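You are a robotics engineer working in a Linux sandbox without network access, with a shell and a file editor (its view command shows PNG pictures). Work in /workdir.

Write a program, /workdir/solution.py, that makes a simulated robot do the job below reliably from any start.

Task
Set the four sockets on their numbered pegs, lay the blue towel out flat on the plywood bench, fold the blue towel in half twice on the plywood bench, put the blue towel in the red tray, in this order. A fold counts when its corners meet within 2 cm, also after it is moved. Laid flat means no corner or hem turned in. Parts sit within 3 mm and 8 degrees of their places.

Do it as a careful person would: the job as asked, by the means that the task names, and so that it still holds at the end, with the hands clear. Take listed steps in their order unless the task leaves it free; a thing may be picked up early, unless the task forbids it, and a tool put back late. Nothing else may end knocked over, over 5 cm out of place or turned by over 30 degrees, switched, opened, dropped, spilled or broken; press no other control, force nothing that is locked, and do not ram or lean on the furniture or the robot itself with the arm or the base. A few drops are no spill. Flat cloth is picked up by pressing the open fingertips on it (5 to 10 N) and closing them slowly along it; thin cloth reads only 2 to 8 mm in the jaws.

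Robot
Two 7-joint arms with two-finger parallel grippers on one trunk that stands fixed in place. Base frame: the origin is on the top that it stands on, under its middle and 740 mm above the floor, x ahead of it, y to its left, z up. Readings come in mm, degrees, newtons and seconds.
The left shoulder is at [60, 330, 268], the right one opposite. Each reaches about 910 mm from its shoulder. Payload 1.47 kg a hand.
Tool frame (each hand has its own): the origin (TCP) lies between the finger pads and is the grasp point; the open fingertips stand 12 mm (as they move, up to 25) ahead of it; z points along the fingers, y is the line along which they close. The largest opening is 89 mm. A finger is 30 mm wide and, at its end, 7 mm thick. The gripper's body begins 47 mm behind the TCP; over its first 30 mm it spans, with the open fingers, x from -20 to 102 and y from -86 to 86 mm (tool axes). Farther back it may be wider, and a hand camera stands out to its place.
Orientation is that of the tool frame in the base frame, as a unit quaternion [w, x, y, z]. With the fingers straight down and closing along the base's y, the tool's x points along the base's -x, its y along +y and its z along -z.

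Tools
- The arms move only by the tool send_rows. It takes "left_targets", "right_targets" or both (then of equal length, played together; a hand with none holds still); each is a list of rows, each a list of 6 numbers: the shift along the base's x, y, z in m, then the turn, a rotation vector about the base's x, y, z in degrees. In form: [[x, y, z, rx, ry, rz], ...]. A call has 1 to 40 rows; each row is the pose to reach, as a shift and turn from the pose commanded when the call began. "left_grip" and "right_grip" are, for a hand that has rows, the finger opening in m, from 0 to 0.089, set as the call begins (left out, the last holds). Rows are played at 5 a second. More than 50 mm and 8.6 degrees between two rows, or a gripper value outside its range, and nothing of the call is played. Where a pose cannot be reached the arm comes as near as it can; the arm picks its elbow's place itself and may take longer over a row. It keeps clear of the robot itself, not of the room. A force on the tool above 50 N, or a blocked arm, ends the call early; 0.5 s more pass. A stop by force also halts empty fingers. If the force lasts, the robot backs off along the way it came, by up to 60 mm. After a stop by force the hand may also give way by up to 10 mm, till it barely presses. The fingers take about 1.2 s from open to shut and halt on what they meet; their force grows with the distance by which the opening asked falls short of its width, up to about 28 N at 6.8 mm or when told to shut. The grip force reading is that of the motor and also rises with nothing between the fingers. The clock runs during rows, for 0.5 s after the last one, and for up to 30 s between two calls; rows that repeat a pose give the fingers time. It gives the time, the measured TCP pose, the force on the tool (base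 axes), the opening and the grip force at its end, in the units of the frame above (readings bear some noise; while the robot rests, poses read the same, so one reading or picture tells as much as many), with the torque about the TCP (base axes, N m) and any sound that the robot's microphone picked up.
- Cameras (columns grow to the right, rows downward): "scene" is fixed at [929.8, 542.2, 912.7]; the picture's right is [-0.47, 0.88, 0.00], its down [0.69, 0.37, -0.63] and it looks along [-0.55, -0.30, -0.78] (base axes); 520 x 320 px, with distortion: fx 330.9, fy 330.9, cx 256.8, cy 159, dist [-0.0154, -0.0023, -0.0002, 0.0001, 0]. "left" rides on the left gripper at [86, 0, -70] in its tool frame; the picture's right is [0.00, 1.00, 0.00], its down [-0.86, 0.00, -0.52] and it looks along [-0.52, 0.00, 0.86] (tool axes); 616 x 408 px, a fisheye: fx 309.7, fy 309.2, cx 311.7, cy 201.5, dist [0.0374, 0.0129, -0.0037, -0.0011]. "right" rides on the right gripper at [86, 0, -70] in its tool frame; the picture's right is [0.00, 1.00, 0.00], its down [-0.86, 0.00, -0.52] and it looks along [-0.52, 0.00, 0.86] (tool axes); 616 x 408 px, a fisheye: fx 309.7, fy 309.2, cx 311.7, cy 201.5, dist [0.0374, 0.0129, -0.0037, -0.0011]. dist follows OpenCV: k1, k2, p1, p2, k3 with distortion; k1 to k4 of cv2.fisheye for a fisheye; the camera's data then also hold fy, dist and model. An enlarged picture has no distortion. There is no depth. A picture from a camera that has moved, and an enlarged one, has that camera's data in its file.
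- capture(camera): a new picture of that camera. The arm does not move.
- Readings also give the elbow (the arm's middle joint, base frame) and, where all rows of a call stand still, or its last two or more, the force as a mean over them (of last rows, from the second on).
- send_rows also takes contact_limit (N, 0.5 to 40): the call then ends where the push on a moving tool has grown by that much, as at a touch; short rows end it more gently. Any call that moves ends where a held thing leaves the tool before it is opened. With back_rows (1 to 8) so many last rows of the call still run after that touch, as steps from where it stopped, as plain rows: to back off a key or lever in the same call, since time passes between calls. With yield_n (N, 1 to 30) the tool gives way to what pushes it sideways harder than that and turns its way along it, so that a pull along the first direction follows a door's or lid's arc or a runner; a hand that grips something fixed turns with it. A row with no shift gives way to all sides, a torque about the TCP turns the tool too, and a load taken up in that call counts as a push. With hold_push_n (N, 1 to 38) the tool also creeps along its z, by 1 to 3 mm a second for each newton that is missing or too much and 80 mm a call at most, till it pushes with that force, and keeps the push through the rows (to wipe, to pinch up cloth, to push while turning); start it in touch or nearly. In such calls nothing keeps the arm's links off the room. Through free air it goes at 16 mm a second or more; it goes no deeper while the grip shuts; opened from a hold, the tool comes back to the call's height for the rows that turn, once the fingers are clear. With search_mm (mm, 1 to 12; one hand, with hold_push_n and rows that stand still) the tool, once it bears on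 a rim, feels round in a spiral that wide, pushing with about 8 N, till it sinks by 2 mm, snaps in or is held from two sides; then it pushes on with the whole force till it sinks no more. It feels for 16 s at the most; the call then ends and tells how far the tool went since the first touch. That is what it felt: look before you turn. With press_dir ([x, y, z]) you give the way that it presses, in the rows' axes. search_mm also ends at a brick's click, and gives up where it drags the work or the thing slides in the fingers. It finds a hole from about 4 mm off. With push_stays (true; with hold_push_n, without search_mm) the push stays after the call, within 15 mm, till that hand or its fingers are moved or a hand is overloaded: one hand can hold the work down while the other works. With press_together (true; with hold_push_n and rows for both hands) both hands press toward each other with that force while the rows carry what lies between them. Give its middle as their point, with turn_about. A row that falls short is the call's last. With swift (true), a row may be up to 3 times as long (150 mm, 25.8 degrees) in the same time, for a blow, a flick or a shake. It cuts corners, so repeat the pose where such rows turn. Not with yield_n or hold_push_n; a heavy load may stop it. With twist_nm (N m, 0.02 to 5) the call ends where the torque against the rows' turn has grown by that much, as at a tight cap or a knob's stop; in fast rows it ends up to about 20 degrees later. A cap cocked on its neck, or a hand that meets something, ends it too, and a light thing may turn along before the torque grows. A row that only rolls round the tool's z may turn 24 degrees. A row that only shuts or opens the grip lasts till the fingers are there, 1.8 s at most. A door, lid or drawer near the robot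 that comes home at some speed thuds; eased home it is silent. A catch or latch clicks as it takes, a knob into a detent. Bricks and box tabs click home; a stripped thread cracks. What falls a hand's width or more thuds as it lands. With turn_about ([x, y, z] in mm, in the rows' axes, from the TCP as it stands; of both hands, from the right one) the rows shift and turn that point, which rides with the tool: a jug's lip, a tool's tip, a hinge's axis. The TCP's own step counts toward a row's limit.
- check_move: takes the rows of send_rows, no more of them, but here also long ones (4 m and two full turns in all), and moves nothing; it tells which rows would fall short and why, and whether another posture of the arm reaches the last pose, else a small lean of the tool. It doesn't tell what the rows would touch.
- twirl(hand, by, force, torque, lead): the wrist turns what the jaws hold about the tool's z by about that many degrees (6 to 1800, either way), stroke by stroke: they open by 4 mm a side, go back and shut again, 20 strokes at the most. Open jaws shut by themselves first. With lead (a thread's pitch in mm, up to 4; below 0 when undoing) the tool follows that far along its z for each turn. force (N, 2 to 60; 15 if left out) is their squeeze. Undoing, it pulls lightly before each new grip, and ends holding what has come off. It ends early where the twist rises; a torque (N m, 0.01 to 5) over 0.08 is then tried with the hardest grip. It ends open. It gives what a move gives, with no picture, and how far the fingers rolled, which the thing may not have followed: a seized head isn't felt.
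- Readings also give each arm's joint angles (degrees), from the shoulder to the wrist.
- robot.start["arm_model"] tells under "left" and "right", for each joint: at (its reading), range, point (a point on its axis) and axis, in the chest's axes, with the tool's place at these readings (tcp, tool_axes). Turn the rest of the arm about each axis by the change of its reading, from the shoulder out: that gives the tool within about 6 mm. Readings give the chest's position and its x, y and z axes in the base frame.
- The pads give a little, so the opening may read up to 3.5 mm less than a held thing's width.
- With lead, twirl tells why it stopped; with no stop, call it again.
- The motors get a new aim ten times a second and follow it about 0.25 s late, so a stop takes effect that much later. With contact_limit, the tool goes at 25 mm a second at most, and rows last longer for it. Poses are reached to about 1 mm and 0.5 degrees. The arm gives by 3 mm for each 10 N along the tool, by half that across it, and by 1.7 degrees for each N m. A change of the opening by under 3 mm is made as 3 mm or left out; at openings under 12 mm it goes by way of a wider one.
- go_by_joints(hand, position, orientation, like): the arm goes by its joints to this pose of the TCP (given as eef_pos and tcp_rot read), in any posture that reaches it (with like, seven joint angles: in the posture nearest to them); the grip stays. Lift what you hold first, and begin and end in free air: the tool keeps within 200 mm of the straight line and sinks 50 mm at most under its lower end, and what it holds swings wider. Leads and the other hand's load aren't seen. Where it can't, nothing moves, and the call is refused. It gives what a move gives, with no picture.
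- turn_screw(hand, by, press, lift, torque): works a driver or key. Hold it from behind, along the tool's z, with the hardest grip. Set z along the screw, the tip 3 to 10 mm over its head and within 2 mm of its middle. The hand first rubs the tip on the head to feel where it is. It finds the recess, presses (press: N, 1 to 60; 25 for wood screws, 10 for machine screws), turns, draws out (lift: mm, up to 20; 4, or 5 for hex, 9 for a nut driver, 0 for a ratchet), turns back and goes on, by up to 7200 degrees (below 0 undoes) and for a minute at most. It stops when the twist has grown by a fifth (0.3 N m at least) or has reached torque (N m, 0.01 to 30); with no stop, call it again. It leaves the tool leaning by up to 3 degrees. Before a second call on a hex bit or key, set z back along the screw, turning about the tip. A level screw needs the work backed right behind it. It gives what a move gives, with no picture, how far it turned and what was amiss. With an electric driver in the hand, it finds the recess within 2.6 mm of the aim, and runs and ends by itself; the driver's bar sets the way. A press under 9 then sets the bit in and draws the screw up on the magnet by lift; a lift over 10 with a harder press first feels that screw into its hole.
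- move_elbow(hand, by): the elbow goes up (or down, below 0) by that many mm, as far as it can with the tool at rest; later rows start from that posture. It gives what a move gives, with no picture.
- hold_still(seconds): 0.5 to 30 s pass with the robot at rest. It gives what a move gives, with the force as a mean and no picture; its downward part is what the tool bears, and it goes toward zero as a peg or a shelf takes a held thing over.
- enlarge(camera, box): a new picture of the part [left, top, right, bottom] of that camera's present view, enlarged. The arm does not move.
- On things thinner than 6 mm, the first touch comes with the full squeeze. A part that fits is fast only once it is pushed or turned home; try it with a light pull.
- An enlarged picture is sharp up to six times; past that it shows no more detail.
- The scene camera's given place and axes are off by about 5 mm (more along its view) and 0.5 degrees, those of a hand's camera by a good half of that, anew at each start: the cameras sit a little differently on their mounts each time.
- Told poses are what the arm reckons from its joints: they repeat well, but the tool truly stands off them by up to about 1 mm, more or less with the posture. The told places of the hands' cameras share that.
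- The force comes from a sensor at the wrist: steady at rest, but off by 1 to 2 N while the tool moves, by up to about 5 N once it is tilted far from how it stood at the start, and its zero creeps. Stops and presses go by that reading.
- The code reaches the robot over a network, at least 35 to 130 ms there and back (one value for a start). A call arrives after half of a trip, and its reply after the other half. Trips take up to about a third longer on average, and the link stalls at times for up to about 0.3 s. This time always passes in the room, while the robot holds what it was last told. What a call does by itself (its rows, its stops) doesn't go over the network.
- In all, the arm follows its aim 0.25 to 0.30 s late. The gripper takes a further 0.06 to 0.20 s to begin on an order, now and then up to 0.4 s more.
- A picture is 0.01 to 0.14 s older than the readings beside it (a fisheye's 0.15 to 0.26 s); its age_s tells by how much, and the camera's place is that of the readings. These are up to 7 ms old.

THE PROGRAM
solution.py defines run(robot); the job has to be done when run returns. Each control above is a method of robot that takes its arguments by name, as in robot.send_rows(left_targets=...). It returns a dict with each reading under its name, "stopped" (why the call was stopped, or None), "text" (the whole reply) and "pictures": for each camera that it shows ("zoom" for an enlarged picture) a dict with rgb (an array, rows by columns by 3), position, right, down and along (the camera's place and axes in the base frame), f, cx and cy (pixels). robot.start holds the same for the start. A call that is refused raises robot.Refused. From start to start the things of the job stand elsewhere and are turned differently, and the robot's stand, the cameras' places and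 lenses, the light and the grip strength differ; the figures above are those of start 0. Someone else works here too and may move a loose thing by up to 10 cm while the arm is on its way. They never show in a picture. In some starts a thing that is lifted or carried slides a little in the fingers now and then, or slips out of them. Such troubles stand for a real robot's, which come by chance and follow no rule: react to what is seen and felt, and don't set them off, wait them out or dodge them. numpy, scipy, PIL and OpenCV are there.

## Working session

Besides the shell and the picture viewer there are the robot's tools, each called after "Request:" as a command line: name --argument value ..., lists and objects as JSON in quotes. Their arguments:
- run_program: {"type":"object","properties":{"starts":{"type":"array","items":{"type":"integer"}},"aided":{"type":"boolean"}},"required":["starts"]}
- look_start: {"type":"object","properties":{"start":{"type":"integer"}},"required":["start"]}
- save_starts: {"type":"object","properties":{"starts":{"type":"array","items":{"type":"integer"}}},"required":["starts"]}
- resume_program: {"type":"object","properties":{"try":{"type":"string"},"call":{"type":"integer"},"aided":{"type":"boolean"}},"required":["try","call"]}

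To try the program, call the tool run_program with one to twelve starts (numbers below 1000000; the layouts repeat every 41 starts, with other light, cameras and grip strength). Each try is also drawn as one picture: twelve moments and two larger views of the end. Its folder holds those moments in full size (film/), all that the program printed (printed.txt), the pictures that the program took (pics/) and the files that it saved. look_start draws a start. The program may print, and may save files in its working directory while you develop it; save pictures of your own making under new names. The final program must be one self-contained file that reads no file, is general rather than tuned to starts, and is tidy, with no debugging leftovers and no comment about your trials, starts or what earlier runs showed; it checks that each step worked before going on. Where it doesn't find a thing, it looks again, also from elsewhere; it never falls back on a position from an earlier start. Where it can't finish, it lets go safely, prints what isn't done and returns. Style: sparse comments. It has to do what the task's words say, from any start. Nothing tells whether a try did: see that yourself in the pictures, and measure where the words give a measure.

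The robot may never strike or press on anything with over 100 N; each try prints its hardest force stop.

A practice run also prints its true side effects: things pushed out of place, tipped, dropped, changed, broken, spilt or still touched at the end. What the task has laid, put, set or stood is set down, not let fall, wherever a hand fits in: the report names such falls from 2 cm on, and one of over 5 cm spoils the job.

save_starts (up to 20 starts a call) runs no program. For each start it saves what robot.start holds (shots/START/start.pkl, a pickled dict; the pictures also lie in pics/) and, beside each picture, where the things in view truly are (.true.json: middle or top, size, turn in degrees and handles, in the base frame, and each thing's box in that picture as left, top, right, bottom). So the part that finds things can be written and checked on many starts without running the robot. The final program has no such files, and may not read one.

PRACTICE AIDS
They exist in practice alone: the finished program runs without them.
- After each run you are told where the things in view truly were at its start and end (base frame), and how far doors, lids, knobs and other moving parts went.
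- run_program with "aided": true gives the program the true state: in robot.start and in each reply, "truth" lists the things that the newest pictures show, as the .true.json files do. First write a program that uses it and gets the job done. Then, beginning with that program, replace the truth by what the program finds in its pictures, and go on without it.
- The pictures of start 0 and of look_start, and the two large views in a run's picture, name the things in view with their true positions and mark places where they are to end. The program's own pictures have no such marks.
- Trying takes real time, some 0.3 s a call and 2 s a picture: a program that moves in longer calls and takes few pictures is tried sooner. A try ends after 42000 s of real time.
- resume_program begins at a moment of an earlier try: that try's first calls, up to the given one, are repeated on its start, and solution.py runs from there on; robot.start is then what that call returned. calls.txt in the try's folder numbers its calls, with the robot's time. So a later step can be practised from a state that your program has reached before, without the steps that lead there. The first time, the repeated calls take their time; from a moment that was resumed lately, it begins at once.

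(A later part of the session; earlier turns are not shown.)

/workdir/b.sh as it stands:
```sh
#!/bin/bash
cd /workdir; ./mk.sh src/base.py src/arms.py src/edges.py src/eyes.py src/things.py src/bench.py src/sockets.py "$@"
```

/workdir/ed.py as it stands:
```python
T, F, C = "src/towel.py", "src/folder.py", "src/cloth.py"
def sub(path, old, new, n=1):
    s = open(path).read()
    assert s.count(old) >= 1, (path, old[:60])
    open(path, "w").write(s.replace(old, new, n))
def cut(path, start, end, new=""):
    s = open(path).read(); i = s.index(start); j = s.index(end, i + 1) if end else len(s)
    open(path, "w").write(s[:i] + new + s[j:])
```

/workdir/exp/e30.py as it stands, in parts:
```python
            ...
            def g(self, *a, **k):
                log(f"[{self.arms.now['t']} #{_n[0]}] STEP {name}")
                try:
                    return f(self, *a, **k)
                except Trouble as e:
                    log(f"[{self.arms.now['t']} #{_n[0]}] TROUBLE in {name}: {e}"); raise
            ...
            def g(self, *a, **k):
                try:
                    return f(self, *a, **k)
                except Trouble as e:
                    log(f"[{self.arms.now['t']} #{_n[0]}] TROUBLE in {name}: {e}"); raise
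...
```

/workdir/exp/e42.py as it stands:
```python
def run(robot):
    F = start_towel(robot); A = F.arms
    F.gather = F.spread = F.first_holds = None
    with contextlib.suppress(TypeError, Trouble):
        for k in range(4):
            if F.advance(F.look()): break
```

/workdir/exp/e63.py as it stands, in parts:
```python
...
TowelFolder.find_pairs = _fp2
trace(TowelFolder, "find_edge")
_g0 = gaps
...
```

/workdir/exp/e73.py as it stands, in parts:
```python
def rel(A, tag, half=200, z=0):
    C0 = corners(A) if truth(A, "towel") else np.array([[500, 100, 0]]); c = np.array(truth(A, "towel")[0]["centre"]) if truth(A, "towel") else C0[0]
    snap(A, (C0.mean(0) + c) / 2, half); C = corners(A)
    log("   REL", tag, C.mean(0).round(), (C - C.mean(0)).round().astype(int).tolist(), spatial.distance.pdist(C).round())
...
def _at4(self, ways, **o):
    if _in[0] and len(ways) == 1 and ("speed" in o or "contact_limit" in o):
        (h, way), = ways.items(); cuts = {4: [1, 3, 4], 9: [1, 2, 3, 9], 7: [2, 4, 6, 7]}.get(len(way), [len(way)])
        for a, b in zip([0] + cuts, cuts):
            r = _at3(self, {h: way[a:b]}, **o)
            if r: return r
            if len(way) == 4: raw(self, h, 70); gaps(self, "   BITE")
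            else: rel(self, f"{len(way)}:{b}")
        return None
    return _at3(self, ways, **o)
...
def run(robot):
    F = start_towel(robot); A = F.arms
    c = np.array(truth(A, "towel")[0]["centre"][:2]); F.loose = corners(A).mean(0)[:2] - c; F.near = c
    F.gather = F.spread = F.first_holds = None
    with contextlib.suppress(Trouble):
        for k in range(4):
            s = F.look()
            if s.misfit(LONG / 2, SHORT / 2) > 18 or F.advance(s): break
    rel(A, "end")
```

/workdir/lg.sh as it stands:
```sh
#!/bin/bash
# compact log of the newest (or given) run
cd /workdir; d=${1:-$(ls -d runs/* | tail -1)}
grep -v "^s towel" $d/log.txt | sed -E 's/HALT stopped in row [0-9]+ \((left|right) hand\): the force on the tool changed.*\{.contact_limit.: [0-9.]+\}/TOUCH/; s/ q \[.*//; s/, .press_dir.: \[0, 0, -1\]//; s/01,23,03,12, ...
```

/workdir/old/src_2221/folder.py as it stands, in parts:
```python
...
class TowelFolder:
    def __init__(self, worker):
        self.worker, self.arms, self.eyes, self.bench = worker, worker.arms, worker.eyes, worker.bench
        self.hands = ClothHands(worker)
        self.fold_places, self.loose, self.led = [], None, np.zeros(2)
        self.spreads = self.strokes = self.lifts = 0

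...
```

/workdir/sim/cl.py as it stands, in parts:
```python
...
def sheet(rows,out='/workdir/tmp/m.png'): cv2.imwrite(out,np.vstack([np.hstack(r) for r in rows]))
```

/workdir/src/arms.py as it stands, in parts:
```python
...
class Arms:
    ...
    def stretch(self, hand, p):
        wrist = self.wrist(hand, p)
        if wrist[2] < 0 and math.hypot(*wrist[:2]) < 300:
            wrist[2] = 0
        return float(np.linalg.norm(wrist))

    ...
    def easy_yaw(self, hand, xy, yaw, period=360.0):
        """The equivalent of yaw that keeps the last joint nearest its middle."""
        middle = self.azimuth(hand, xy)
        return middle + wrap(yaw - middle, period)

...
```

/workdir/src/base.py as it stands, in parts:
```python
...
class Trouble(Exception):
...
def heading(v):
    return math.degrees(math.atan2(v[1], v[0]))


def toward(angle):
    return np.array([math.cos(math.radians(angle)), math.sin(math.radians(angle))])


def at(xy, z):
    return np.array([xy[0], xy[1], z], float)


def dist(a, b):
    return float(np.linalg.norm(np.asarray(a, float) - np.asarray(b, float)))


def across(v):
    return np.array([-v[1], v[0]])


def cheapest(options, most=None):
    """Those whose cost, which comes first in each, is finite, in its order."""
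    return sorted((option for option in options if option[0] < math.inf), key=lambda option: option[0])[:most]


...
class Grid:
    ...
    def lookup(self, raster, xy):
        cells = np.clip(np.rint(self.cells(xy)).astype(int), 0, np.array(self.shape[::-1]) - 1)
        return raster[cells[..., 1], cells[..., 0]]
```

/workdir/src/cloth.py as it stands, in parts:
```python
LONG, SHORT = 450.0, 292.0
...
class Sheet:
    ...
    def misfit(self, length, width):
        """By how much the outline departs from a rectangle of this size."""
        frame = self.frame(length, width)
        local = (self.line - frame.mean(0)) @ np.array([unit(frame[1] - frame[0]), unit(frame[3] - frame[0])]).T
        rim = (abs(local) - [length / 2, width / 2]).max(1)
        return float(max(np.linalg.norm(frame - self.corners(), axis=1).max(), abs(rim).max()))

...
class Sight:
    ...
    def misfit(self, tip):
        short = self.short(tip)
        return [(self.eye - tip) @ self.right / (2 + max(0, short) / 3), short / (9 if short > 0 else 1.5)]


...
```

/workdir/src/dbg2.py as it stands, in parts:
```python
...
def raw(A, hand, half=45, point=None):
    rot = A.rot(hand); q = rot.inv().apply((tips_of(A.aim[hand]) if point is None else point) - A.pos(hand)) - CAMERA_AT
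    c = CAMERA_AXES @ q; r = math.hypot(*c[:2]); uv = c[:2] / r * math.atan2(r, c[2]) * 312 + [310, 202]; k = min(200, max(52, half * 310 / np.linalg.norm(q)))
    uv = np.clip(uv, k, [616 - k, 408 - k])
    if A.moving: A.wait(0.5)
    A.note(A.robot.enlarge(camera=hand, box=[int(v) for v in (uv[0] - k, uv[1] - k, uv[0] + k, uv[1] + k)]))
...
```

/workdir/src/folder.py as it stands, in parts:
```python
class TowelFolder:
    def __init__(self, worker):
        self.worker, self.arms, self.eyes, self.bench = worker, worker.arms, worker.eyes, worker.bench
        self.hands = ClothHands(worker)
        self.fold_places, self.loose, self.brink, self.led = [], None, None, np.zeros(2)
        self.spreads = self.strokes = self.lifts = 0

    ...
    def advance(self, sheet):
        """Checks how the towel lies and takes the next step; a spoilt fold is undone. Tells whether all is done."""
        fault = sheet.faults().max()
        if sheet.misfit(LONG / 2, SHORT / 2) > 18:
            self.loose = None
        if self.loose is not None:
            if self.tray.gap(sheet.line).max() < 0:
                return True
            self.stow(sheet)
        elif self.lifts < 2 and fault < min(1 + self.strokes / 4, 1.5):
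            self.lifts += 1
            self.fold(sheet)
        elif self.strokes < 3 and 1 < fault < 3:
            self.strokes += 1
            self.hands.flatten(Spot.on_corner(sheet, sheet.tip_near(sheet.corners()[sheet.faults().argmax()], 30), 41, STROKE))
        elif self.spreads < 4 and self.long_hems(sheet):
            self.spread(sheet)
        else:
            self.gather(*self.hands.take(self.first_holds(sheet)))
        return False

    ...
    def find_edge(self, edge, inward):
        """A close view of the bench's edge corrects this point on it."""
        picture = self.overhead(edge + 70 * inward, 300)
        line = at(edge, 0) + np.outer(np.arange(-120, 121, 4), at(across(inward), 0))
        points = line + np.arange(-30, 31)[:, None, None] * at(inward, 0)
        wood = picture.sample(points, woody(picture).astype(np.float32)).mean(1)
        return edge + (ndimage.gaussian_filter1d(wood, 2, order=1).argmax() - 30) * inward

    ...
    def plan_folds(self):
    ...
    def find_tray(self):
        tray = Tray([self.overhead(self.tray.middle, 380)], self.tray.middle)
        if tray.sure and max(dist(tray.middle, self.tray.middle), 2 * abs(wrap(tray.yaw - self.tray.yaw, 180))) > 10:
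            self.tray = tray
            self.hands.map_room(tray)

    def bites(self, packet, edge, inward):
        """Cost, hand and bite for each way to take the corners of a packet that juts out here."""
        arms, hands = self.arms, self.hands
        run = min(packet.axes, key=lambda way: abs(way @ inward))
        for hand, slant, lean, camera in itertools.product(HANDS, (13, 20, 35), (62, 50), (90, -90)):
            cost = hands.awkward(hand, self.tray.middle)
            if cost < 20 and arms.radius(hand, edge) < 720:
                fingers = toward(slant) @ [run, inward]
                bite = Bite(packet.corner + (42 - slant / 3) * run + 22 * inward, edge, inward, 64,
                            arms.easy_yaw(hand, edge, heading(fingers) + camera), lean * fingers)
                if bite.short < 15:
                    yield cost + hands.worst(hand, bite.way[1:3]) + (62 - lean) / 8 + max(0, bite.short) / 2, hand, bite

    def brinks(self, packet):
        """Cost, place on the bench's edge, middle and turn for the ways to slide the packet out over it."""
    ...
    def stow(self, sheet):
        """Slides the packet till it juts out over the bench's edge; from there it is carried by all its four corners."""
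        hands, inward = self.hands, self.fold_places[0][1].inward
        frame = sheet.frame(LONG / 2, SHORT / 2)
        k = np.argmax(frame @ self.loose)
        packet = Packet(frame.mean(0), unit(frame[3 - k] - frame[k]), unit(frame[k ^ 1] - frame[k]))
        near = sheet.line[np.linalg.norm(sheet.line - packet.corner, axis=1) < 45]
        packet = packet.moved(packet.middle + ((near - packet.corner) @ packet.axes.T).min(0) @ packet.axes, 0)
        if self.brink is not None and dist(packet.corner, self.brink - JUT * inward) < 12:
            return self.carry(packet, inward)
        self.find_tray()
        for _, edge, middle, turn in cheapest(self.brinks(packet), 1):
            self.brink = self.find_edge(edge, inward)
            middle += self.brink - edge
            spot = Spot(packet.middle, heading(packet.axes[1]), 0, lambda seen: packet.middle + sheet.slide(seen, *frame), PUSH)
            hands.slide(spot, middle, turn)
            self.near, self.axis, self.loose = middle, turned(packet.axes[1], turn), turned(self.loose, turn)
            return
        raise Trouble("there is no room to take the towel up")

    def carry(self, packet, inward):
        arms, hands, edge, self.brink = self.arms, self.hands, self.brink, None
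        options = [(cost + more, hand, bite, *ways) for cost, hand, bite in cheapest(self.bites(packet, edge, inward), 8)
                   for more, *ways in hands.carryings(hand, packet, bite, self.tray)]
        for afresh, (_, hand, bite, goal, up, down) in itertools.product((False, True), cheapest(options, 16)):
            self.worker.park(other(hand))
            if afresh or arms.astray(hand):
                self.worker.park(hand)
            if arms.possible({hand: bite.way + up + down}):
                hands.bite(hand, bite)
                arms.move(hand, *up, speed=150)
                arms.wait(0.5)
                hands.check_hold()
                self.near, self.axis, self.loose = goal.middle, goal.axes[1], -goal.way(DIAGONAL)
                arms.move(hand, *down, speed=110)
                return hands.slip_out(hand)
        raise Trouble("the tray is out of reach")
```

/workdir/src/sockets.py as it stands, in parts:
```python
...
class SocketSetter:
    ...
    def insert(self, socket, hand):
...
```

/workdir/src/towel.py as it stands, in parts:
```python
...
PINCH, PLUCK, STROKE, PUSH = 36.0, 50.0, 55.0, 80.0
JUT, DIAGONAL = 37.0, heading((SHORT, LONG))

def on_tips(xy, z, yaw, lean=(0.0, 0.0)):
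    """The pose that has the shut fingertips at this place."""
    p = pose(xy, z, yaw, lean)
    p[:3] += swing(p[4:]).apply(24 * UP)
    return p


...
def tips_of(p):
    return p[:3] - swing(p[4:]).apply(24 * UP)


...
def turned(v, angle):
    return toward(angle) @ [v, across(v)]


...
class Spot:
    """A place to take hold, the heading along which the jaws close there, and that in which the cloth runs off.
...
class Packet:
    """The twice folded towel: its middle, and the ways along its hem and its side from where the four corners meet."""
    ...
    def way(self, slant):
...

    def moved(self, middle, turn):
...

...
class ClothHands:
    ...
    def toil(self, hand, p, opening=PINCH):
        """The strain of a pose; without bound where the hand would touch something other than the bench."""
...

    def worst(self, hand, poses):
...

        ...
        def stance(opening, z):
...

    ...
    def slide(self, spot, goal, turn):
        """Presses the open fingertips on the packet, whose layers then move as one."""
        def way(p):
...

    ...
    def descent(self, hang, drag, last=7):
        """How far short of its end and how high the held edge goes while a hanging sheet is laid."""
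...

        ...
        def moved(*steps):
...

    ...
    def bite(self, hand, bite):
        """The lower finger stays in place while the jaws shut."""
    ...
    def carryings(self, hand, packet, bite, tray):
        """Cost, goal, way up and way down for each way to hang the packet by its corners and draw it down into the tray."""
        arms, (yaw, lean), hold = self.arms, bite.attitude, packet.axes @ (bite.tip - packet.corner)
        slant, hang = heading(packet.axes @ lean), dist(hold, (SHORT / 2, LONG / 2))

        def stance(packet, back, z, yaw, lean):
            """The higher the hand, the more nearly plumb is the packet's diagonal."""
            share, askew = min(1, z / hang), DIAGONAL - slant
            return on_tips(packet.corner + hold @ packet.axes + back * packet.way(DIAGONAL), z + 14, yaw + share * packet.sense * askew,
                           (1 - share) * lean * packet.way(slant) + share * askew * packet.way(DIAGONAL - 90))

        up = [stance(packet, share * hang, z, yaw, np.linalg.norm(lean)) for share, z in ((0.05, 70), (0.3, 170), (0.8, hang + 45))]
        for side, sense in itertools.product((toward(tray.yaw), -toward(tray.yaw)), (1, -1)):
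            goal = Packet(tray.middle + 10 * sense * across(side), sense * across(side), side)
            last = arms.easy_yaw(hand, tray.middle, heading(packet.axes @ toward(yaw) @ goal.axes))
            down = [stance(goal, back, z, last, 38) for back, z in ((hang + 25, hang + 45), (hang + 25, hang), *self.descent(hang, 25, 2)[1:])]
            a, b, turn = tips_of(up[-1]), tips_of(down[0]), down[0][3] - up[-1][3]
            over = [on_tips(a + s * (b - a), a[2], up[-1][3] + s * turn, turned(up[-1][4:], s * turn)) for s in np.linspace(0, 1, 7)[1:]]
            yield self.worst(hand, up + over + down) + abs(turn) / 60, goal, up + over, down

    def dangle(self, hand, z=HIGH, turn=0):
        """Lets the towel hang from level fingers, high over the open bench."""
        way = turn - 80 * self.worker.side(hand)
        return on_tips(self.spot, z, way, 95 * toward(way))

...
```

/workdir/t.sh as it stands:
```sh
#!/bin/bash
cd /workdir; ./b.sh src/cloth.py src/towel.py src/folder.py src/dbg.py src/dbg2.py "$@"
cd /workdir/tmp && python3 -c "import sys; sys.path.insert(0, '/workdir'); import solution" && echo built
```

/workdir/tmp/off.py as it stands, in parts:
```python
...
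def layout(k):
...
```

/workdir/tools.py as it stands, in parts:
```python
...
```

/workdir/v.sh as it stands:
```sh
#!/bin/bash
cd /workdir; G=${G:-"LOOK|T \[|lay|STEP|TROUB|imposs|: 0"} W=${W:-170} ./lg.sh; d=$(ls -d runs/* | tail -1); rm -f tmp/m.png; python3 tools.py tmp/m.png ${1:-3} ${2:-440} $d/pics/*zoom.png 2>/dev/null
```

View /workdir/tmp/m.png

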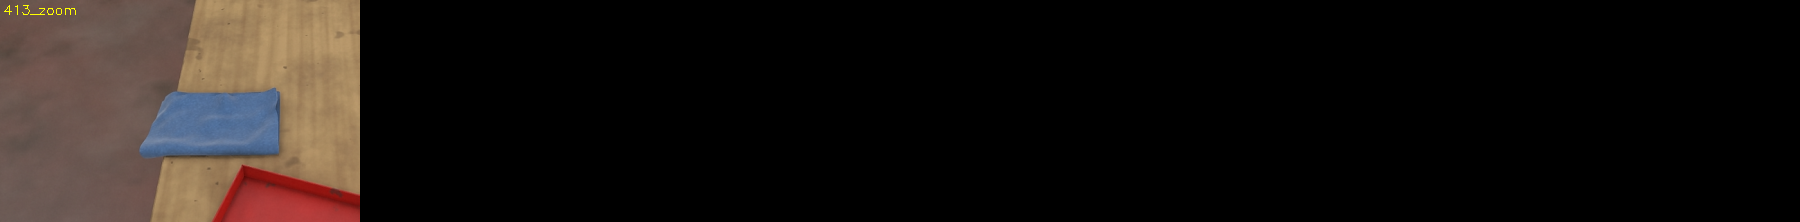

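```bash
cd /workdir && cat > tmp/ed1.py <<'EOF'
import sys; sys.path.insert(0,'/workdir')
from ed import *
sub(T, 'JUT, DIAGONAL = 37.0', 'JUT, DIAGONAL = 31.0')
cut(F, '        if self.brink is not None and dist(', '        options = [(cost + more, hand, bite', '''        self.find_tray()
        for _, edge, middle, turn in cheapest(self.brinks(packet), 1):
            brink = self.find_edge(edge, inward)
            goal = packet.moved(middle + brink - edge, turn)
            spot = Spot(packet.middle, heading(packet.axes[1]), 0, lambda seen: packet.middle + sheet.slide(seen, *frame), PUSH)
            hands.slide(spot, goal.middle, turn)
            self.expect(goal)
            return self.carry(goal, brink, inward)
        raise Trouble("there is no room to take the towel up")

    def expect(self, packet):
        self.near, self.axis, self.loose = packet.middle, packet.axes[1], -packet.way(DIAGONAL)

    def carry(self, packet, edge, inward):
        arms, hands = self.arms, self.hands
''')
sub(F, "self.near, self.axis, self.loose = goal.middle, goal.axes[1], -goal.way(DIAGONAL)", "self.expect(goal)")
sub(F, 'self.fold_places, self.loose, self.brink, self.led = [], None, None, np.zeros(2)', 'self.fold_places, self.loose, self.led = [], None, np.zeros(2)')
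sub(F, "        if sheet.misfit(LONG / 2, SHORT / 2) > 18:\n", "        droops = not self.bench.lookup(self.bench.top, sheet.line).mean() > 0.85\n        if sheet.misfit(LONG / 2, SHORT / 2) > (26 if droops else 18):\n")
sub(F, "+ 22 * inward, edge, inward, 64,", "+ (JUT - 19) * inward, edge, inward, 80,")
sub(F, "if bite.short < 15:", "if bite.short < 9:")
sub(F, "(62 - lean) / 8 + max(0, bite.short) / 2, hand, bite", "(62 - lean) / 4 + max(0, bite.short) / 2, hand, bite")
EOF
python3 tmp/ed1.py; sed -i 's/if s.misfit(LONG \/ 2, SHORT \/ 2) > 18 or F.advance(s): break/if k or F.advance(s): break/' exp/e73.py; ./t.sh exp/e30.py exp/e73.py; cat > tmp/off3.py <<'EOF'
from off import *
np.set_printoptions(suppress=True,precision=0,linewidth=200)
for k in map(int,sys.argv[1:]):
    F=layout(k); F.plan_folds(); P=F.fold_places[0][1]; B=F.bench; H=F.hands; A=F.arms
    pk=Packet(P.far+SHORT/4*P.out+LONG/4*P.n,P.out,P.n)
    c,edge,mid,turn=cheapest(F.brinks(pk))[0]; g=pk.moved(mid,turn); print(k,c,edge,turn)
    for cost,h,b in cheapest(F.bites(g,edge,P.inward),5):
        print(f"{cost:.1f} {h} short {b.short:.0f} lean {np.linalg.norm(b.attitude[1]):.0f} slant {heading(g.axes@b.attitude[1]):.0f} yaw {b.attitude[0]:.0f} str {max(A.stretch(h,p) for p in b.way):.0f}")
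        for more,goal,up,down in H.carryings(h,g,b,F.tray): print('    ',round(more,1),goal.corner,np.array([H.toil(h,p) for p in up+down]))
EOF
cd tmp; python3 off3.py 3 13
```

```text
built
3 8.85549653572726 [533. -33.] 20.0
7.7 left short -1 lean 50 slant 20 yaw -25 str 637
     inf [722. 320.] [ 2.  2.  2.  1.  1.  2.  2.  3.  3.  3.  3.  3.  4.  7. inf inf]
     2.0 [609. 264.] [2. 2. 2. 1. 1. 1. 1. 1. 1. 1. 2. 1. 1. 1. 1. 1.]
     24.7 [510. 466.] [ 2.  2.  2.  2.  2.  2.  2.  2.  3.  3.  2.  2.  2.  2. 24.  2.]
     inf [623. 522.] [ 2.  2.  2.  2.  2.  3.  5. inf inf inf 29. 14.  6.  6.  6. inf]
9.7 left short 7 lean 50 slant 13 yaw -32 str 618
     inf [722. 320.] [ 2.  2.  2.  1.  2.  2.  3.  3.  4.  4.  4.  3.  4. inf inf inf]
     2.3 [609. 264.] [2. 2. 2. 2. 2. 1. 2. 2. 2. 2. 2. 2. 1. 1. 1. 1.]
     34.3 [510. 466.] [ 2.  2.  2.  2.  2.  2.  2.  2.  3.  3.  2.  2.  3.  3. 34.  2.]
     inf [623. 522.] [ 2.  2.  2.  2.  3.  3.  7. inf inf inf inf 16.  8.  7.  7.  7.]
9.7 left short -1 lean 50 slant 20 yaw -205 str 637
     inf [722. 320.] [ 3.  2.  3.  2.  2.  1.  2.  2.  1.  1.  1.  1.  3.  7. inf inf]
     inf [609. 264.] [ 3.  2.  3.  2.  4. inf inf  2.  3.  3.  3.  3.  6. 35. inf inf]
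     inf [510. 466.] [ 3.  2.  3.  3.  3.  2.  2.  2.  4.  4.  3.  2.  2.  2.  1. inf]
     inf [623. 522.] [ 3.  2.  3.  2.  2.  2.  4. inf inf inf  7.  5.  4.  4.  5. inf]
11.6 left short 7 lean 50 slant 13 yaw -212 str 618
     inf [722. 320.] [ 3.  3.  3.  2.  2.  2.  3.  3.  2.  2.  2.  2.  3. inf inf inf]
     inf [609. 264.] [ 3.  3.  3.  2.  6. inf inf  2.  3.  3.  3.  3.  4. 47. inf inf]
     inf [510. 466.] [ 3.  3.  3.  3.  3.  2.  2.  2.  3.  3.  3.  2.  2.  1.  1. inf]
     inf [623. 522.] [ 3.  3.  3.  2.  2.  2.  5. inf inf inf inf  7.  6.  6.  6.  6.]
13 5.691607407786235 [500.  28.] 115.0
2.4 left short -3 lean 62 slant 55 yaw -35 str 577
     inf [377. 577.] [ 2.  1.  1.  0.  0.  1.  1.  0.  0.  0.  0.  1.  1.  1.  2. inf]
     inf [351. 454.] [ 2.  1.  1.  0.  1.  1.  1.  2.  2.  2.  2.  7. 36. inf inf inf]
     inf [131. 501.] [ 2.  1.  1.  0.  0.  0.  0.  1.  1.  1.  1.  1.  2. inf inf inf]
     inf [157. 624.] [ 2.  1.  1.  0.  0.  0.  0.  0.  0.  0.  0.  0.  0.  1.  1. inf]
5.0 left short -3 lean 50 slant 55 yaw -35 str 548
     inf [377. 577.] [ 1.  0.  1.  0.  0.  1.  1.  0.  0.  0.  0.  1.  1.  1.  2. inf]
     inf [351. 454.] [ 1.  0.  1.  0.  1.  1.  1.  2.  2.  2.  2.  7. 36. inf inf inf]
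     inf [131. 501.] [ 1.  0.  1.  0.  0.  0.  0.  1.  1.  1.  1.  1.  2. inf inf inf]
     inf [157. 624.] [ 1.  0.  1.  0.  0.  0.  0.  0.  0.  0.  0.  0.  0.  1.  1. inf]
5.0 left short -1 lean 50 slant 70 yaw -20 str 496
     inf [377. 577.] [ 1.  1.  0.  1.  1.  1.  2.  3.  1.  1.  1.  1.  1.  1.  2. inf]
     inf [351. 454.] [ 1.  1.  0.  0.  1.  1.  2. 14. inf inf inf 27.  6.  3.  3. inf]
     inf [131. 501.] [ 1.  1.  0.  0.  0.  1.  1.  1.  2.  2.  2.  2.  3. 13. inf inf]
     inf [157. 624.] [ 1.  1.  0.  1.  1.  1.  1.  1.  1.  1.  1.  0.  1.  1.  1. inf]
6.6 left short -3 lean 50 slant 55 yaw 145 str 548
     inf [377. 577.] [ 3. 17. 46.  5.  2.  1.  0.  1.  2.  2.  2.  2.  2.  2.  2. inf]
     inf [351. 454.] [ 3. 17. 46. 16.  3.  1.  0.  0.  0.  0.  0.  0.  0.  1.  1. inf]
     inf [131. 501.] [ 3. 17. 46. 25.  9.  2.  2.  1.  1.  1.  1.  1.  1. inf inf inf]
     inf [157. 624.] [ 3. 17. 46. inf inf inf inf inf inf inf inf 26.  5.  3.  3. inf]
8.3 left short 7 lean 50 slant 77 yaw -13 str 483
     inf [377. 577.] [ 1.  1.  1.  1.  1.  2.  2.  5.  2.  2.  2.  1.  1.  2.  2. inf]
     inf [351. 454.] [ 1.  1.  1.  1.  1.  2.  3. 15. inf inf 51. 25.  6.  3.  3. inf]
     inf [131. 501.] [ 1.  1.  1.  1.  1.  1.  1.  2.  2.  2.  2.  2.  3. 18. inf inf]
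     inf [157. 624.] [ 1.  1.  1.  1.  1.  1.  1.  1.  1.  1.  1.  1.  1.  1.  1. inf]
```

Request:
resume_program --try "111_start3" --call 329 --aided true

```text
start 3: the program ran to its end; ended at 579 s after 73 calls; force stops 0; side effects: none; picture: runs/114_start3/film.png
truly, at the start (base frame, mm): thirteen millimetre socket middle [334.0, -87.0, 19.0], turned -30.0 degrees; seventeen millimetre socket middle [231.0, 64.0, 19.0], turned 93.0 degrees; nineteen millimetre socket middle [351.0, 40.0, 19.0], turned 35.0 degrees; twenty-four millimetre socket middle [140.0, -26.0, 19.0], turned 165.0 degrees; blue towel middle [390.0, 137.0, 18.0], its own corners [[348.0, 77.0, 3.0], [497.0, 156.0, 1.0], [451.0, 201.0, 21.0], [238.0, 85.0, 1.0]], 24% lying open; plywood bench top [318.0, 247.0, 0.0], turned 45.0 degrees; red tray top [616.0, 393.0, 4.0], turned 26.0 degrees; red tray middle [616.0, 393.0, 15.0], turned 26.0 degrees
truly, at the end (base frame, mm): thirteen millimetre socket middle [189.0, -191.0, 31.0], turned -46.0 degrees; seventeen millimetre socket middle [151.0, -154.0, 31.0], turned 135.0 degrees; nineteen millimetre socket middle [114.0, -117.0, 31.0], turned 45.0 degrees; twenty-four millimetre socket middle [77.0, -81.0, 31.0], turned 136.0 degrees; blue towel middle [631.0, 392.0, 8.0], its own corners [[600.0, 274.0, 8.0], [617.0, 276.0, 10.0], [612.0, 258.0, 5.0], [619.0, 263.0, 7.0]], 27% lying open; plywood bench top [318.0, 247.0, 0.0], turned 45.0 degrees; red tray top [616.0, 393.0, 4.0], turned 26.0 degrees; red tray middle [616.0, 393.0, 15.0], turned 26.0 degrees
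```

```bash
cd /workdir; G="REL|HALT|LOOK|STEP|TROUB|imposs|BITE|: 0" ./v.sh 5 360
```

```text
[488.5 #2] LOOK Sheet(area 24.9 box 231x149 hid 0 ([ 278. -207.] a88 f6) ([ 405. -145.] a84 f5) ([296. 55.] a92 f4) ([175. -12.] a89 f2)) misfit [138, 56, 4] faults [17. 
[488.5 #2] STEP stow
 BITE T [[548, -41, -1], [559, -35, -2], [550, -35, -25], [562, -37, -17]] 0.25 23.0 [13, 15, 22, 25, 25, 15]
 BITE T [[550, -35, 25], [562, -31, 22], [553, -37, 9], [570, -37, 16]] 0.25 25.0 [13, 18, 22, 17, 16, 12]
 BITE T [[550, -35, 29], [562, -30, 27], [564, -39, 26], [571, -35, 23]] 0.25 29.0 [13, 9, 22, 9, 15, 11]
 REL 9:1 [558. -20. 104.] [[-12, 0, 2], [0, 3, -1], [2, -2, 1], [10, 0, -1]] [14. 15. 22. 6. 9. 8.]
 REL 9:2 [541. 45. 205.] [[-13, -2, -1], [1, 2, -2], [3, -2, 3], [10, 1, 1]] [15. 16. 23. 7. 10. 8.]
 REL 9:3 [514. 167. 319.] [[-13, -3, -2], [0, 1, -3], [3, -1, 4], [9, 2, 2]] [14. 17. 23. 8. 10. 7.]
 REL 9:9 [647. 558. 318.] [[-13, 1, -3], [1, 1, -3], [2, -1, 4], [9, -1, 2]] [14. 17. 23. 7. 10. 7.]
 REL 7:2 [648. 558. 274.] [[-12, 1, -2], [2, 1, -4], [2, -2, 4], [10, -1, 2]] [14. 16. 23. 8. 10. 8.]
 REL 7:4 [630. 402. 191.] [[-12, 4, -1], [1, 2, -3], [1, -2, 3], [9, -2, 1]] [13. 15. 22. 7. 10. 8.]
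 REL 7:6 [621. 304. 97.] [[-11, 4, 2], [2, 2, -2], [1, -4, 1], [8, -4, -2]] [14. 14. 21. 7. 8. 8.]
 REL 7:7 [620. 283. 40.] [[-10, 5, 4], [2, 2, -2], [1, -3, 0], [8, -4, -4]] [14. 14. 22. 5. 9. 8.]
 REL 1:1 [612. 268. 8.] [[-12, 6, 0], [5, 8, 2], [0, -10, -2], [7, -5, 0]] [17. 20. 22. 19. 13. 9.]
[578.6 #6] LOOK Sheet(area 26.4 box 240x158 hid 0 ([743. 318.] a91 f3) ([654. 528.] a88 f4) ([540. 489.] a143 f26) ([517. 450.] a125 f20) ([614. 264.] a93 f6)) misfit [14
 REL end [612. 268. 8.] [[-12, 6, 0], [5, 8, 2], [0, -10, -2], [7, -5, 0]] [17. 20. 22. 19. 13. 9.]
```

View /workdir/tmp/m.png

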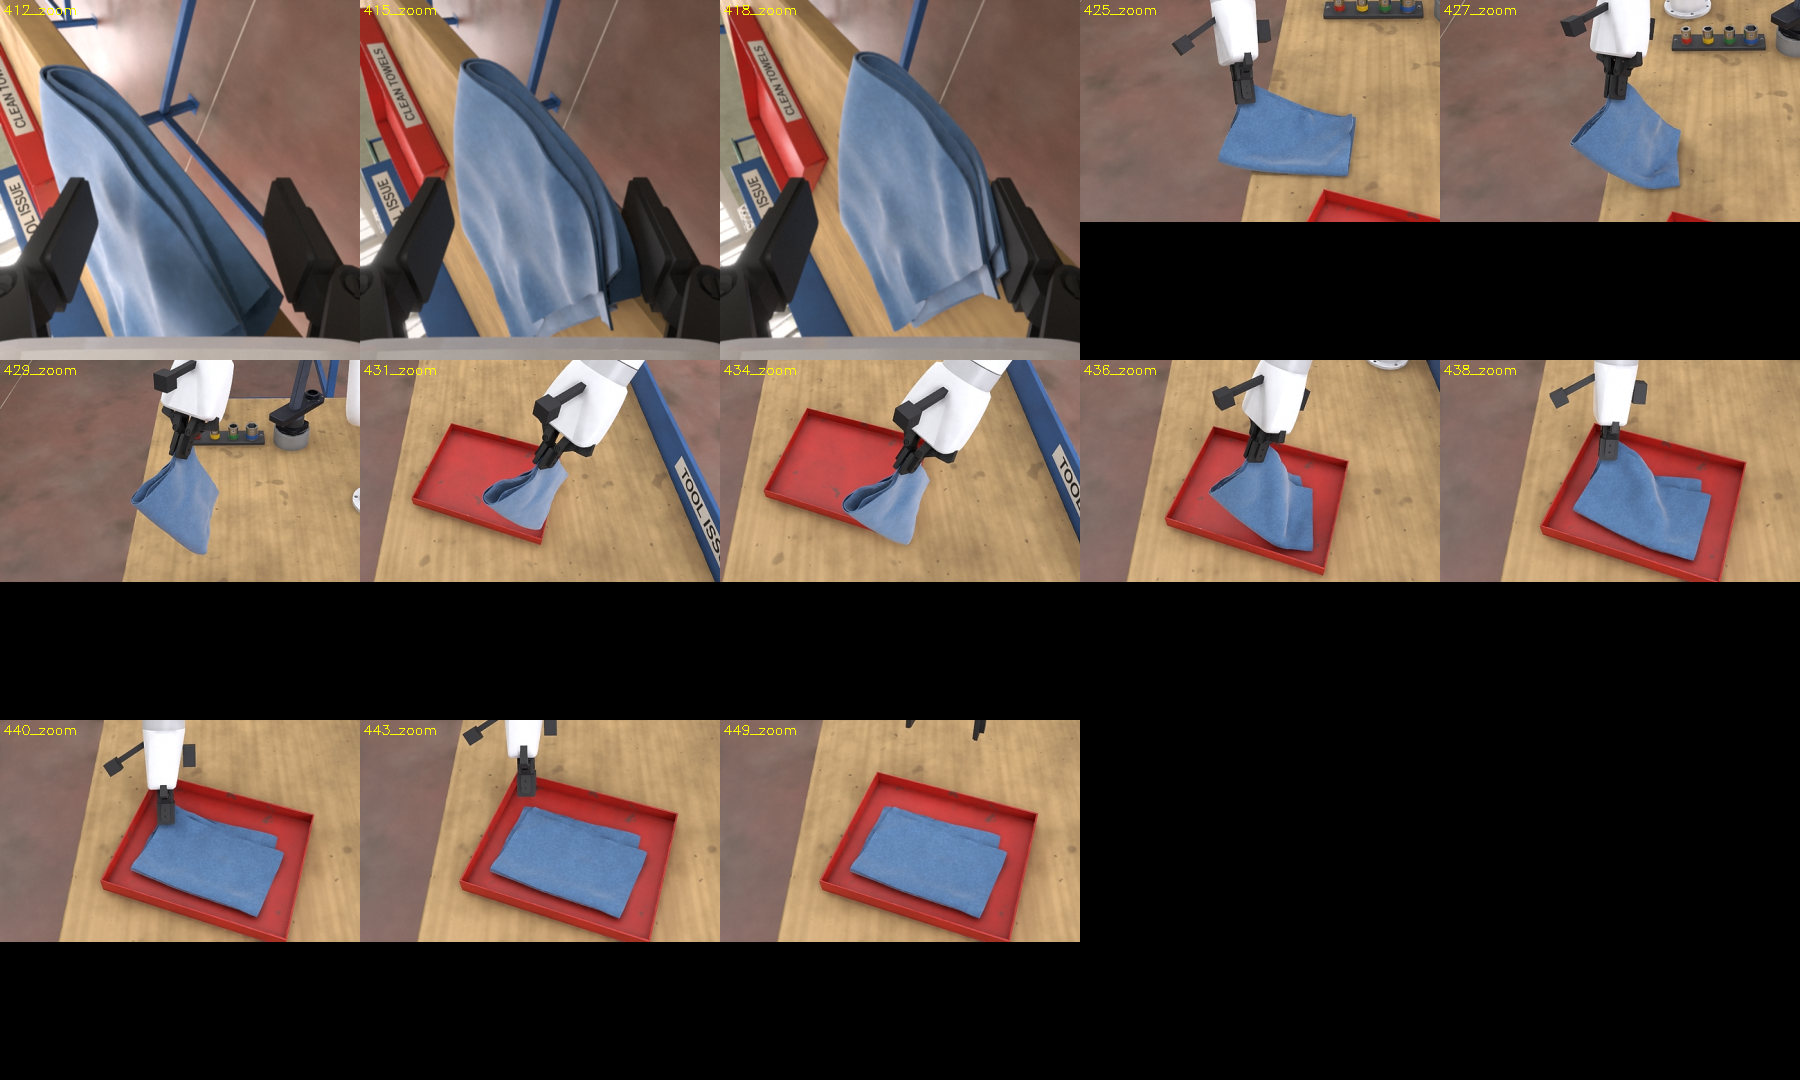

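```bash
cd /workdir && cat > tmp/ed1.py <<'EOF'
import sys; sys.path.insert(0,'/workdir')
from ed import *
sub(T, "+ abs(turn) / 60, goal,", "+ abs(turn) / 60 + 100 * (goal.sense == packet.sense), goal,")
EOF
python3 tmp/ed1.py; python3 - <<'EOF'
import sys; sys.path.insert(0,'/workdir')
from ed import *
sub('exp/e73.py','''    rel(A, "end")''','''    rel(A, "end"); raw(A, "left", 150, at(F.near, 5))''')
sub('exp/e73.py','{4: [1, 3, 4], 9: [1, 2, 3, 9], 7: [2, 4, 6, 7]}','{9: [3, 9], 7: [3, 4, 5, 7]}')
EOF
./t.sh exp/e30.py exp/e73.py; grep -n "" runs/114_start3/calls.txt | sed -n '345,385p' | cut -c1-150
```

```text
built
345:345 498.2 s capture
346:346 499.3 s check_move
347:347 502.6 s send_rows
348:348 503.7 s hold_still
349:349 503.8 s capture
350:350 507.4 s go_by_joints
351:351 507.5 s check_move
352:352 512.4 s send_rows
353:353 513.5 s hold_still
354:354 513.6 s capture
355:355 516.0 s send_rows
356:356 517.8 s send_rows
357:357 523.2 s send_rows
358:358 524.3 s send_rows
359:359 526.5 s send_rows
360:360 530.3 s go_by_joints
361:361 530.4 s check_move
362:362 535.9 s send_rows
363:363 538.9 s send_rows
364:364 540.0 s hold_still
365:365 540.1 s enlarge
366:366 542.2 s send_rows
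367:367 543.3 s hold_still
368:368 543.4 s enlarge
369:369 544.9 s send_rows
370:370 546.0 s hold_still
371:371 546.1 s enlarge
372:372 547.5 s send_rows
373:373 549.0 s send_rows
374:374 550.4 s send_rows
375:375 551.2 s send_rows
376:376 552.5 s send_rows
377:377 552.6 s capture
378:378 552.8 s enlarge
379:379 554.4 s send_rows
380:380 554.5 s enlarge
381:381 556.4 s send_rows
382:382 556.5 s enlarge
383:383 561.0 s send_rows
384:384 561.1 s enlarge
385:385 562.2 s hold_still
```

Request:
resume_program --try "111_start3" --call 329 --aided true

```text
start 3: the program ran to its end; ended at 577 s after 66 calls; force stops 0; side effects: none; picture: runs/115_start3/film.png
truly, at the start (base frame, mm): thirteen millimetre socket middle [334.0, -87.0, 19.0], turned -30.0 degrees; seventeen millimetre socket middle [231.0, 64.0, 19.0], turned 93.0 degrees; nineteen millimetre socket middle [351.0, 40.0, 19.0], turned 35.0 degrees; twenty-four millimetre socket middle [140.0, -26.0, 19.0], turned 165.0 degrees; blue towel middle [390.0, 137.0, 18.0], its own corners [[348.0, 77.0, 3.0], [497.0, 156.0, 1.0], [451.0, 201.0, 21.0], [238.0, 85.0, 1.0]], 24% lying open; plywood bench top [318.0, 247.0, 0.0], turned 45.0 degrees; red tray top [616.0, 393.0, 4.0], turned 26.0 degrees; red tray middle [616.0, 393.0, 15.0], turned 26.0 degrees
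truly, at the end (base frame, mm): thirteen millimetre socket middle [189.0, -191.0, 31.0], turned -46.0 degrees; seventeen millimetre socket middle [151.0, -154.0, 31.0], turned 135.0 degrees; nineteen millimetre socket middle [114.0, -117.0, 31.0], turned 45.0 degrees; twenty-four millimetre socket middle [77.0, -81.0, 31.0], turned 136.0 degrees; blue towel middle [607.0, 408.0, 9.0], its own corners [[495.0, 463.0, 7.0], [503.0, 477.0, 5.0], [507.0, 483.0, 13.0], [508.0, 486.0, 7.0]], 26% lying open; plywood bench top [318.0, 247.0, 0.0], turned 45.0 degrees; red tray top [616.0, 393.0, 4.0], turned 26.0 degrees; red tray middle [616.0, 393.0, 15.0], turned 26.0 degrees
```

```bash
cd /workdir; G="REL|HALT|LOOK|STEP|TROUB|imposs|BITE|: 0" ./v.sh 5 360
```

```text
[487.8 #2] LOOK Sheet(area 24.9 box 231x149 hid 0 ([ 405. -145.] a85 f4) ([299. 55.] a91 f4) ([175. -11.] a89 f3) ([ 278. -206.] a88 f5)) misfit [139, 58, 5] faults [17.1
[487.8 #2] STEP stow
 BITE T [[551, -35, 29], [563, -31, 27], [564, -40, 25], [571, -36, 23]] 0.25 29.0 [13, 8, 21, 9, 14, 10]
 REL 9:3 [517. 166. 319.] [[-13, -3, -2], [0, 1, -4], [4, -1, 3], [9, 2, 2]] [14. 18. 23. 8. 11. 6.]
 REL 9:9 [765. 321. 318.] [[-7, -12, -2], [-1, 0, -4], [3, 3, 4], [4, 9, 2]] [13. 19. 24. 9. 12. 6.]
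 REL 7:3 [700. 361. 239.] [[-6, -13, -2], [-1, 0, -4], [3, 3, 3], [3, 9, 2]] [14. 19. 24. 9. 12. 6.]
 REL 7:4 [630. 403. 191.] [[-4, -14, -1], [0, -1, -4], [2, 4, 4], [2, 10, 1]] [14. 20. 25. 10. 12. 7.]
 REL 7:5 [581. 434. 144.] [[-4, -14, 0], [0, -2, -4], [1, 6, 4], [2, 10, 0]] [14. 21. 26. 10. 13. 6.]
 REL 7:7 [531. 468. 38.] [[-2, -13, 5], [1, -3, -3], [0, 7, 1], [1, 9, -4]] [13. 20. 24. 11. 12. 5.]
 REL 1:1 [503. 477. 8.] [[-8, -14, -1], [0, 0, -3], [4, 6, 5], [5, 9, -1]] [16. 24. 26. 11. 10. 7.]
[576.3 #6] LOOK Sheet(area 25.3 box 233x151 hid 0 ([717. 330.] a94 f4) ([626. 541.] a90 f2) ([501. 465.] a97 f14) ([587. 280.] a89 f8)) misfit [147, 65, 16] faults [18.6 
 REL end [503. 477. 8.] [[-8, -14, -1], [0, 0, -3], [4, 6, 5], [5, 9, -1]] [16. 24. 26. 11. 10. 7.]
```

View /workdir/tmp/m.png

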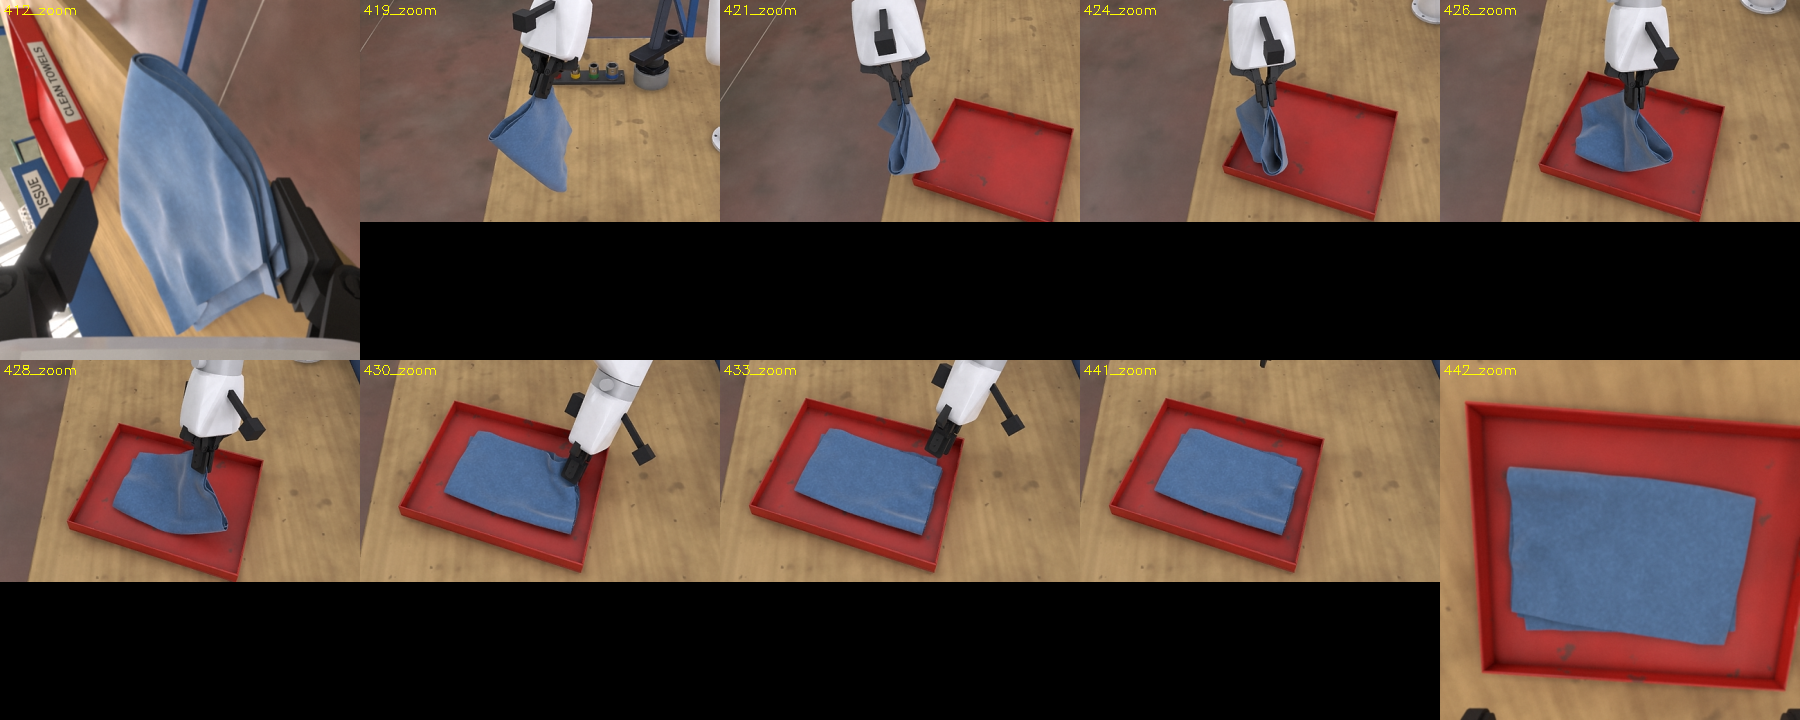

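```bash
cd /workdir && cat > tmp/ed1.py <<'EOF'
import sys; sys.path.insert(0,'/workdir')
from ed import *
cut(T, "        for side, sense in itertools.product((toward(tray.yaw)", "    def dangle(", '''        for side, sense, lean in itertools.product((toward(tray.yaw), -toward(tray.yaw)), (1, -1), (38, 28)):
            axes = sense * across(side), side
            goal = Packet(tray.middle + 16 * toward(slant) @ axes, *axes)
            last = arms.easy_yaw(hand, tray.middle, heading(packet.axes @ toward(yaw) @ axes))
            down = [stance(goal, back, z, last, lean) for back, z in ((hang + 25, hang + 45), (hang + 25, hang), *self.descent(hang, 25, 2)[1:])]
            a, b, turn = tips_of(up[-1]), tips_of(down[0]), down[0][3] - up[-1][3]
            over = [on_tips(a + s * (b - a), a[2], up[-1][3] + s * turn, turned(up[-1][4:], s * turn)) for s in np.linspace(0, 1, 7)[1:]]
            cost = self.worst(hand, [down[0], down[-1]]) + min(30, self.worst(hand, up + over + down)) / 5 + abs(turn) / 60 - lean / 8
            # It hangs hollow toward its underside, and lands true only with that side up.
            yield cost + 100 * (goal.sense == packet.sense), goal, up + over, down

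''')
EOF
python3 tmp/ed1.py; sed -i 's/^trace(TowelFolder, "find_edge")/trace(TowelFolder, "find_edge"); _after(ClothHands, "bite"); _after(TowelFolder, "carry")/' exp/e63.py; ./t.sh exp/e30.py exp/e63.py exp/e42.py; cd tmp; python3 off2.py 0 1 6 9 13 17 20 21 23 30 31 39 | cut -c1-170
```

```text
built
0 A 16 0.7s c 8.4 edge [569.   3.] turn 20 way 246 l n16 bite 7.1 tot 9.3 short -1 lean 50 slant 20 yaw -25->-54 str 630 626
1 A 16 0.6s c 9.0 edge [586.  20.] turn 20 way 271 l n10 bite 7.6 tot 8.1 short -1 lean 50 slant 20 yaw -25->97 str 629 627
6 B 24 0.6s c 3.8 edge [500. 196.] turn -25 way 68 l n21 bite 3.0 tot 3.2 short -3 lean 62 slant 35 yaw -35->43 str 573 469
9 A 20 0.8s c 10.6 edge [586.  20.] turn 20 way 271 l n11 bite 9.2 tot 12.0 short -1 lean 50 slant 20 yaw -25->100 str 629 650
13 B 27 0.7s c 5.7 edge [500.  28.] turn 115 way 114 l n15 bite 2.4 tot 3.2 short -3 lean 62 slant 55 yaw -35->113 str 577 615
17 B 25 0.7s c 5.7 edge [500.  28.] turn 115 way 114 l n20 bite 2.4 tot 3.9 short -3 lean 62 slant 55 yaw -35->137 str 577 615
20 A 21 0.8s c 10.5 edge [586.  20.] turn 20 way 271 l n6 bite 9.1 tot 107.5 short -1 lean 50 slant 20 yaw -25->3 str 629 609
21 B 37 0.9s c 7.2 edge [500.  28.] turn 115 way 114 l n16 bite 3.9 tot 9.5 short -3 lean 62 slant 55 yaw -35->118 str 577 615
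23 A 20 0.7s c 9.0 edge [586.  20.] turn 20 way 271 l n6 bite 7.6 tot 104.8 short -1 lean 50 slant 20 yaw -25->-3 str 629 554
30 B 19 0.6s c 6.2 edge [500.  30.] turn 115 way 114 l n16 bite 2.9 tot 4.3 short -3 lean 62 slant 55 yaw -35->126 str 576 614
31 A 15 0.6s c 8.7 edge [569.   3.] turn 20 way 246 l n14 bite 7.4 tot 5.9 short -1 lean 50 slant 20 yaw -25->91 str 630 596
39 A 19 0.8s c 10.9 edge [586.  20.] turn 20 way 271 l n6 bite 9.5 tot 108.5 short -1 lean 50 slant 20 yaw -25->-2 str 629 619
```

Request:
resume_program --try "107_start3" --call 225 --aided true

```text
start 3: the program ran to its end; ended at 537 s after 110 calls; force stops 0; side effects: none; picture: runs/116_start3/film.png
truly, at the start (base frame, mm): thirteen millimetre socket middle [334.0, -87.0, 19.0], turned -30.0 degrees; seventeen millimetre socket middle [231.0, 64.0, 19.0], turned 93.0 degrees; nineteen millimetre socket middle [351.0, 40.0, 19.0], turned 35.0 degrees; twenty-four millimetre socket middle [140.0, -26.0, 19.0], turned 165.0 degrees; blue towel middle [390.0, 137.0, 18.0], its own corners [[348.0, 77.0, 3.0], [497.0, 156.0, 1.0], [451.0, 201.0, 21.0], [238.0, 85.0, 1.0]], 24% lying open; plywood bench top [318.0, 247.0, 0.0], turned 45.0 degrees; red tray top [616.0, 393.0, 4.0], turned 26.0 degrees; red tray middle [616.0, 393.0, 15.0], turned 26.0 degrees
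truly, at the end (base frame, mm): thirteen millimetre socket middle [189.0, -191.0, 31.0], turned -46.0 degrees; seventeen millimetre socket middle [151.0, -154.0, 31.0], turned 135.0 degrees; nineteen millimetre socket middle [114.0, -117.0, 31.0], turned 45.0 degrees; twenty-four millimetre socket middle [77.0, -81.0, 31.0], turned 136.0 degrees; blue towel middle [627.0, 399.0, 8.0], its own corners [[508.0, 448.0, 6.0], [517.0, 457.0, 5.0], [526.0, 452.0, 23.0], [519.0, 467.0, 7.0]], 26% lying open; plywood bench top [318.0, 247.0, 0.0], turned 45.0 degrees; red tray top [616.0, 393.0, 4.0], turned 26.0 degrees; red tray middle [616.0, 393.0, 15.0], turned 26.0 degrees
```

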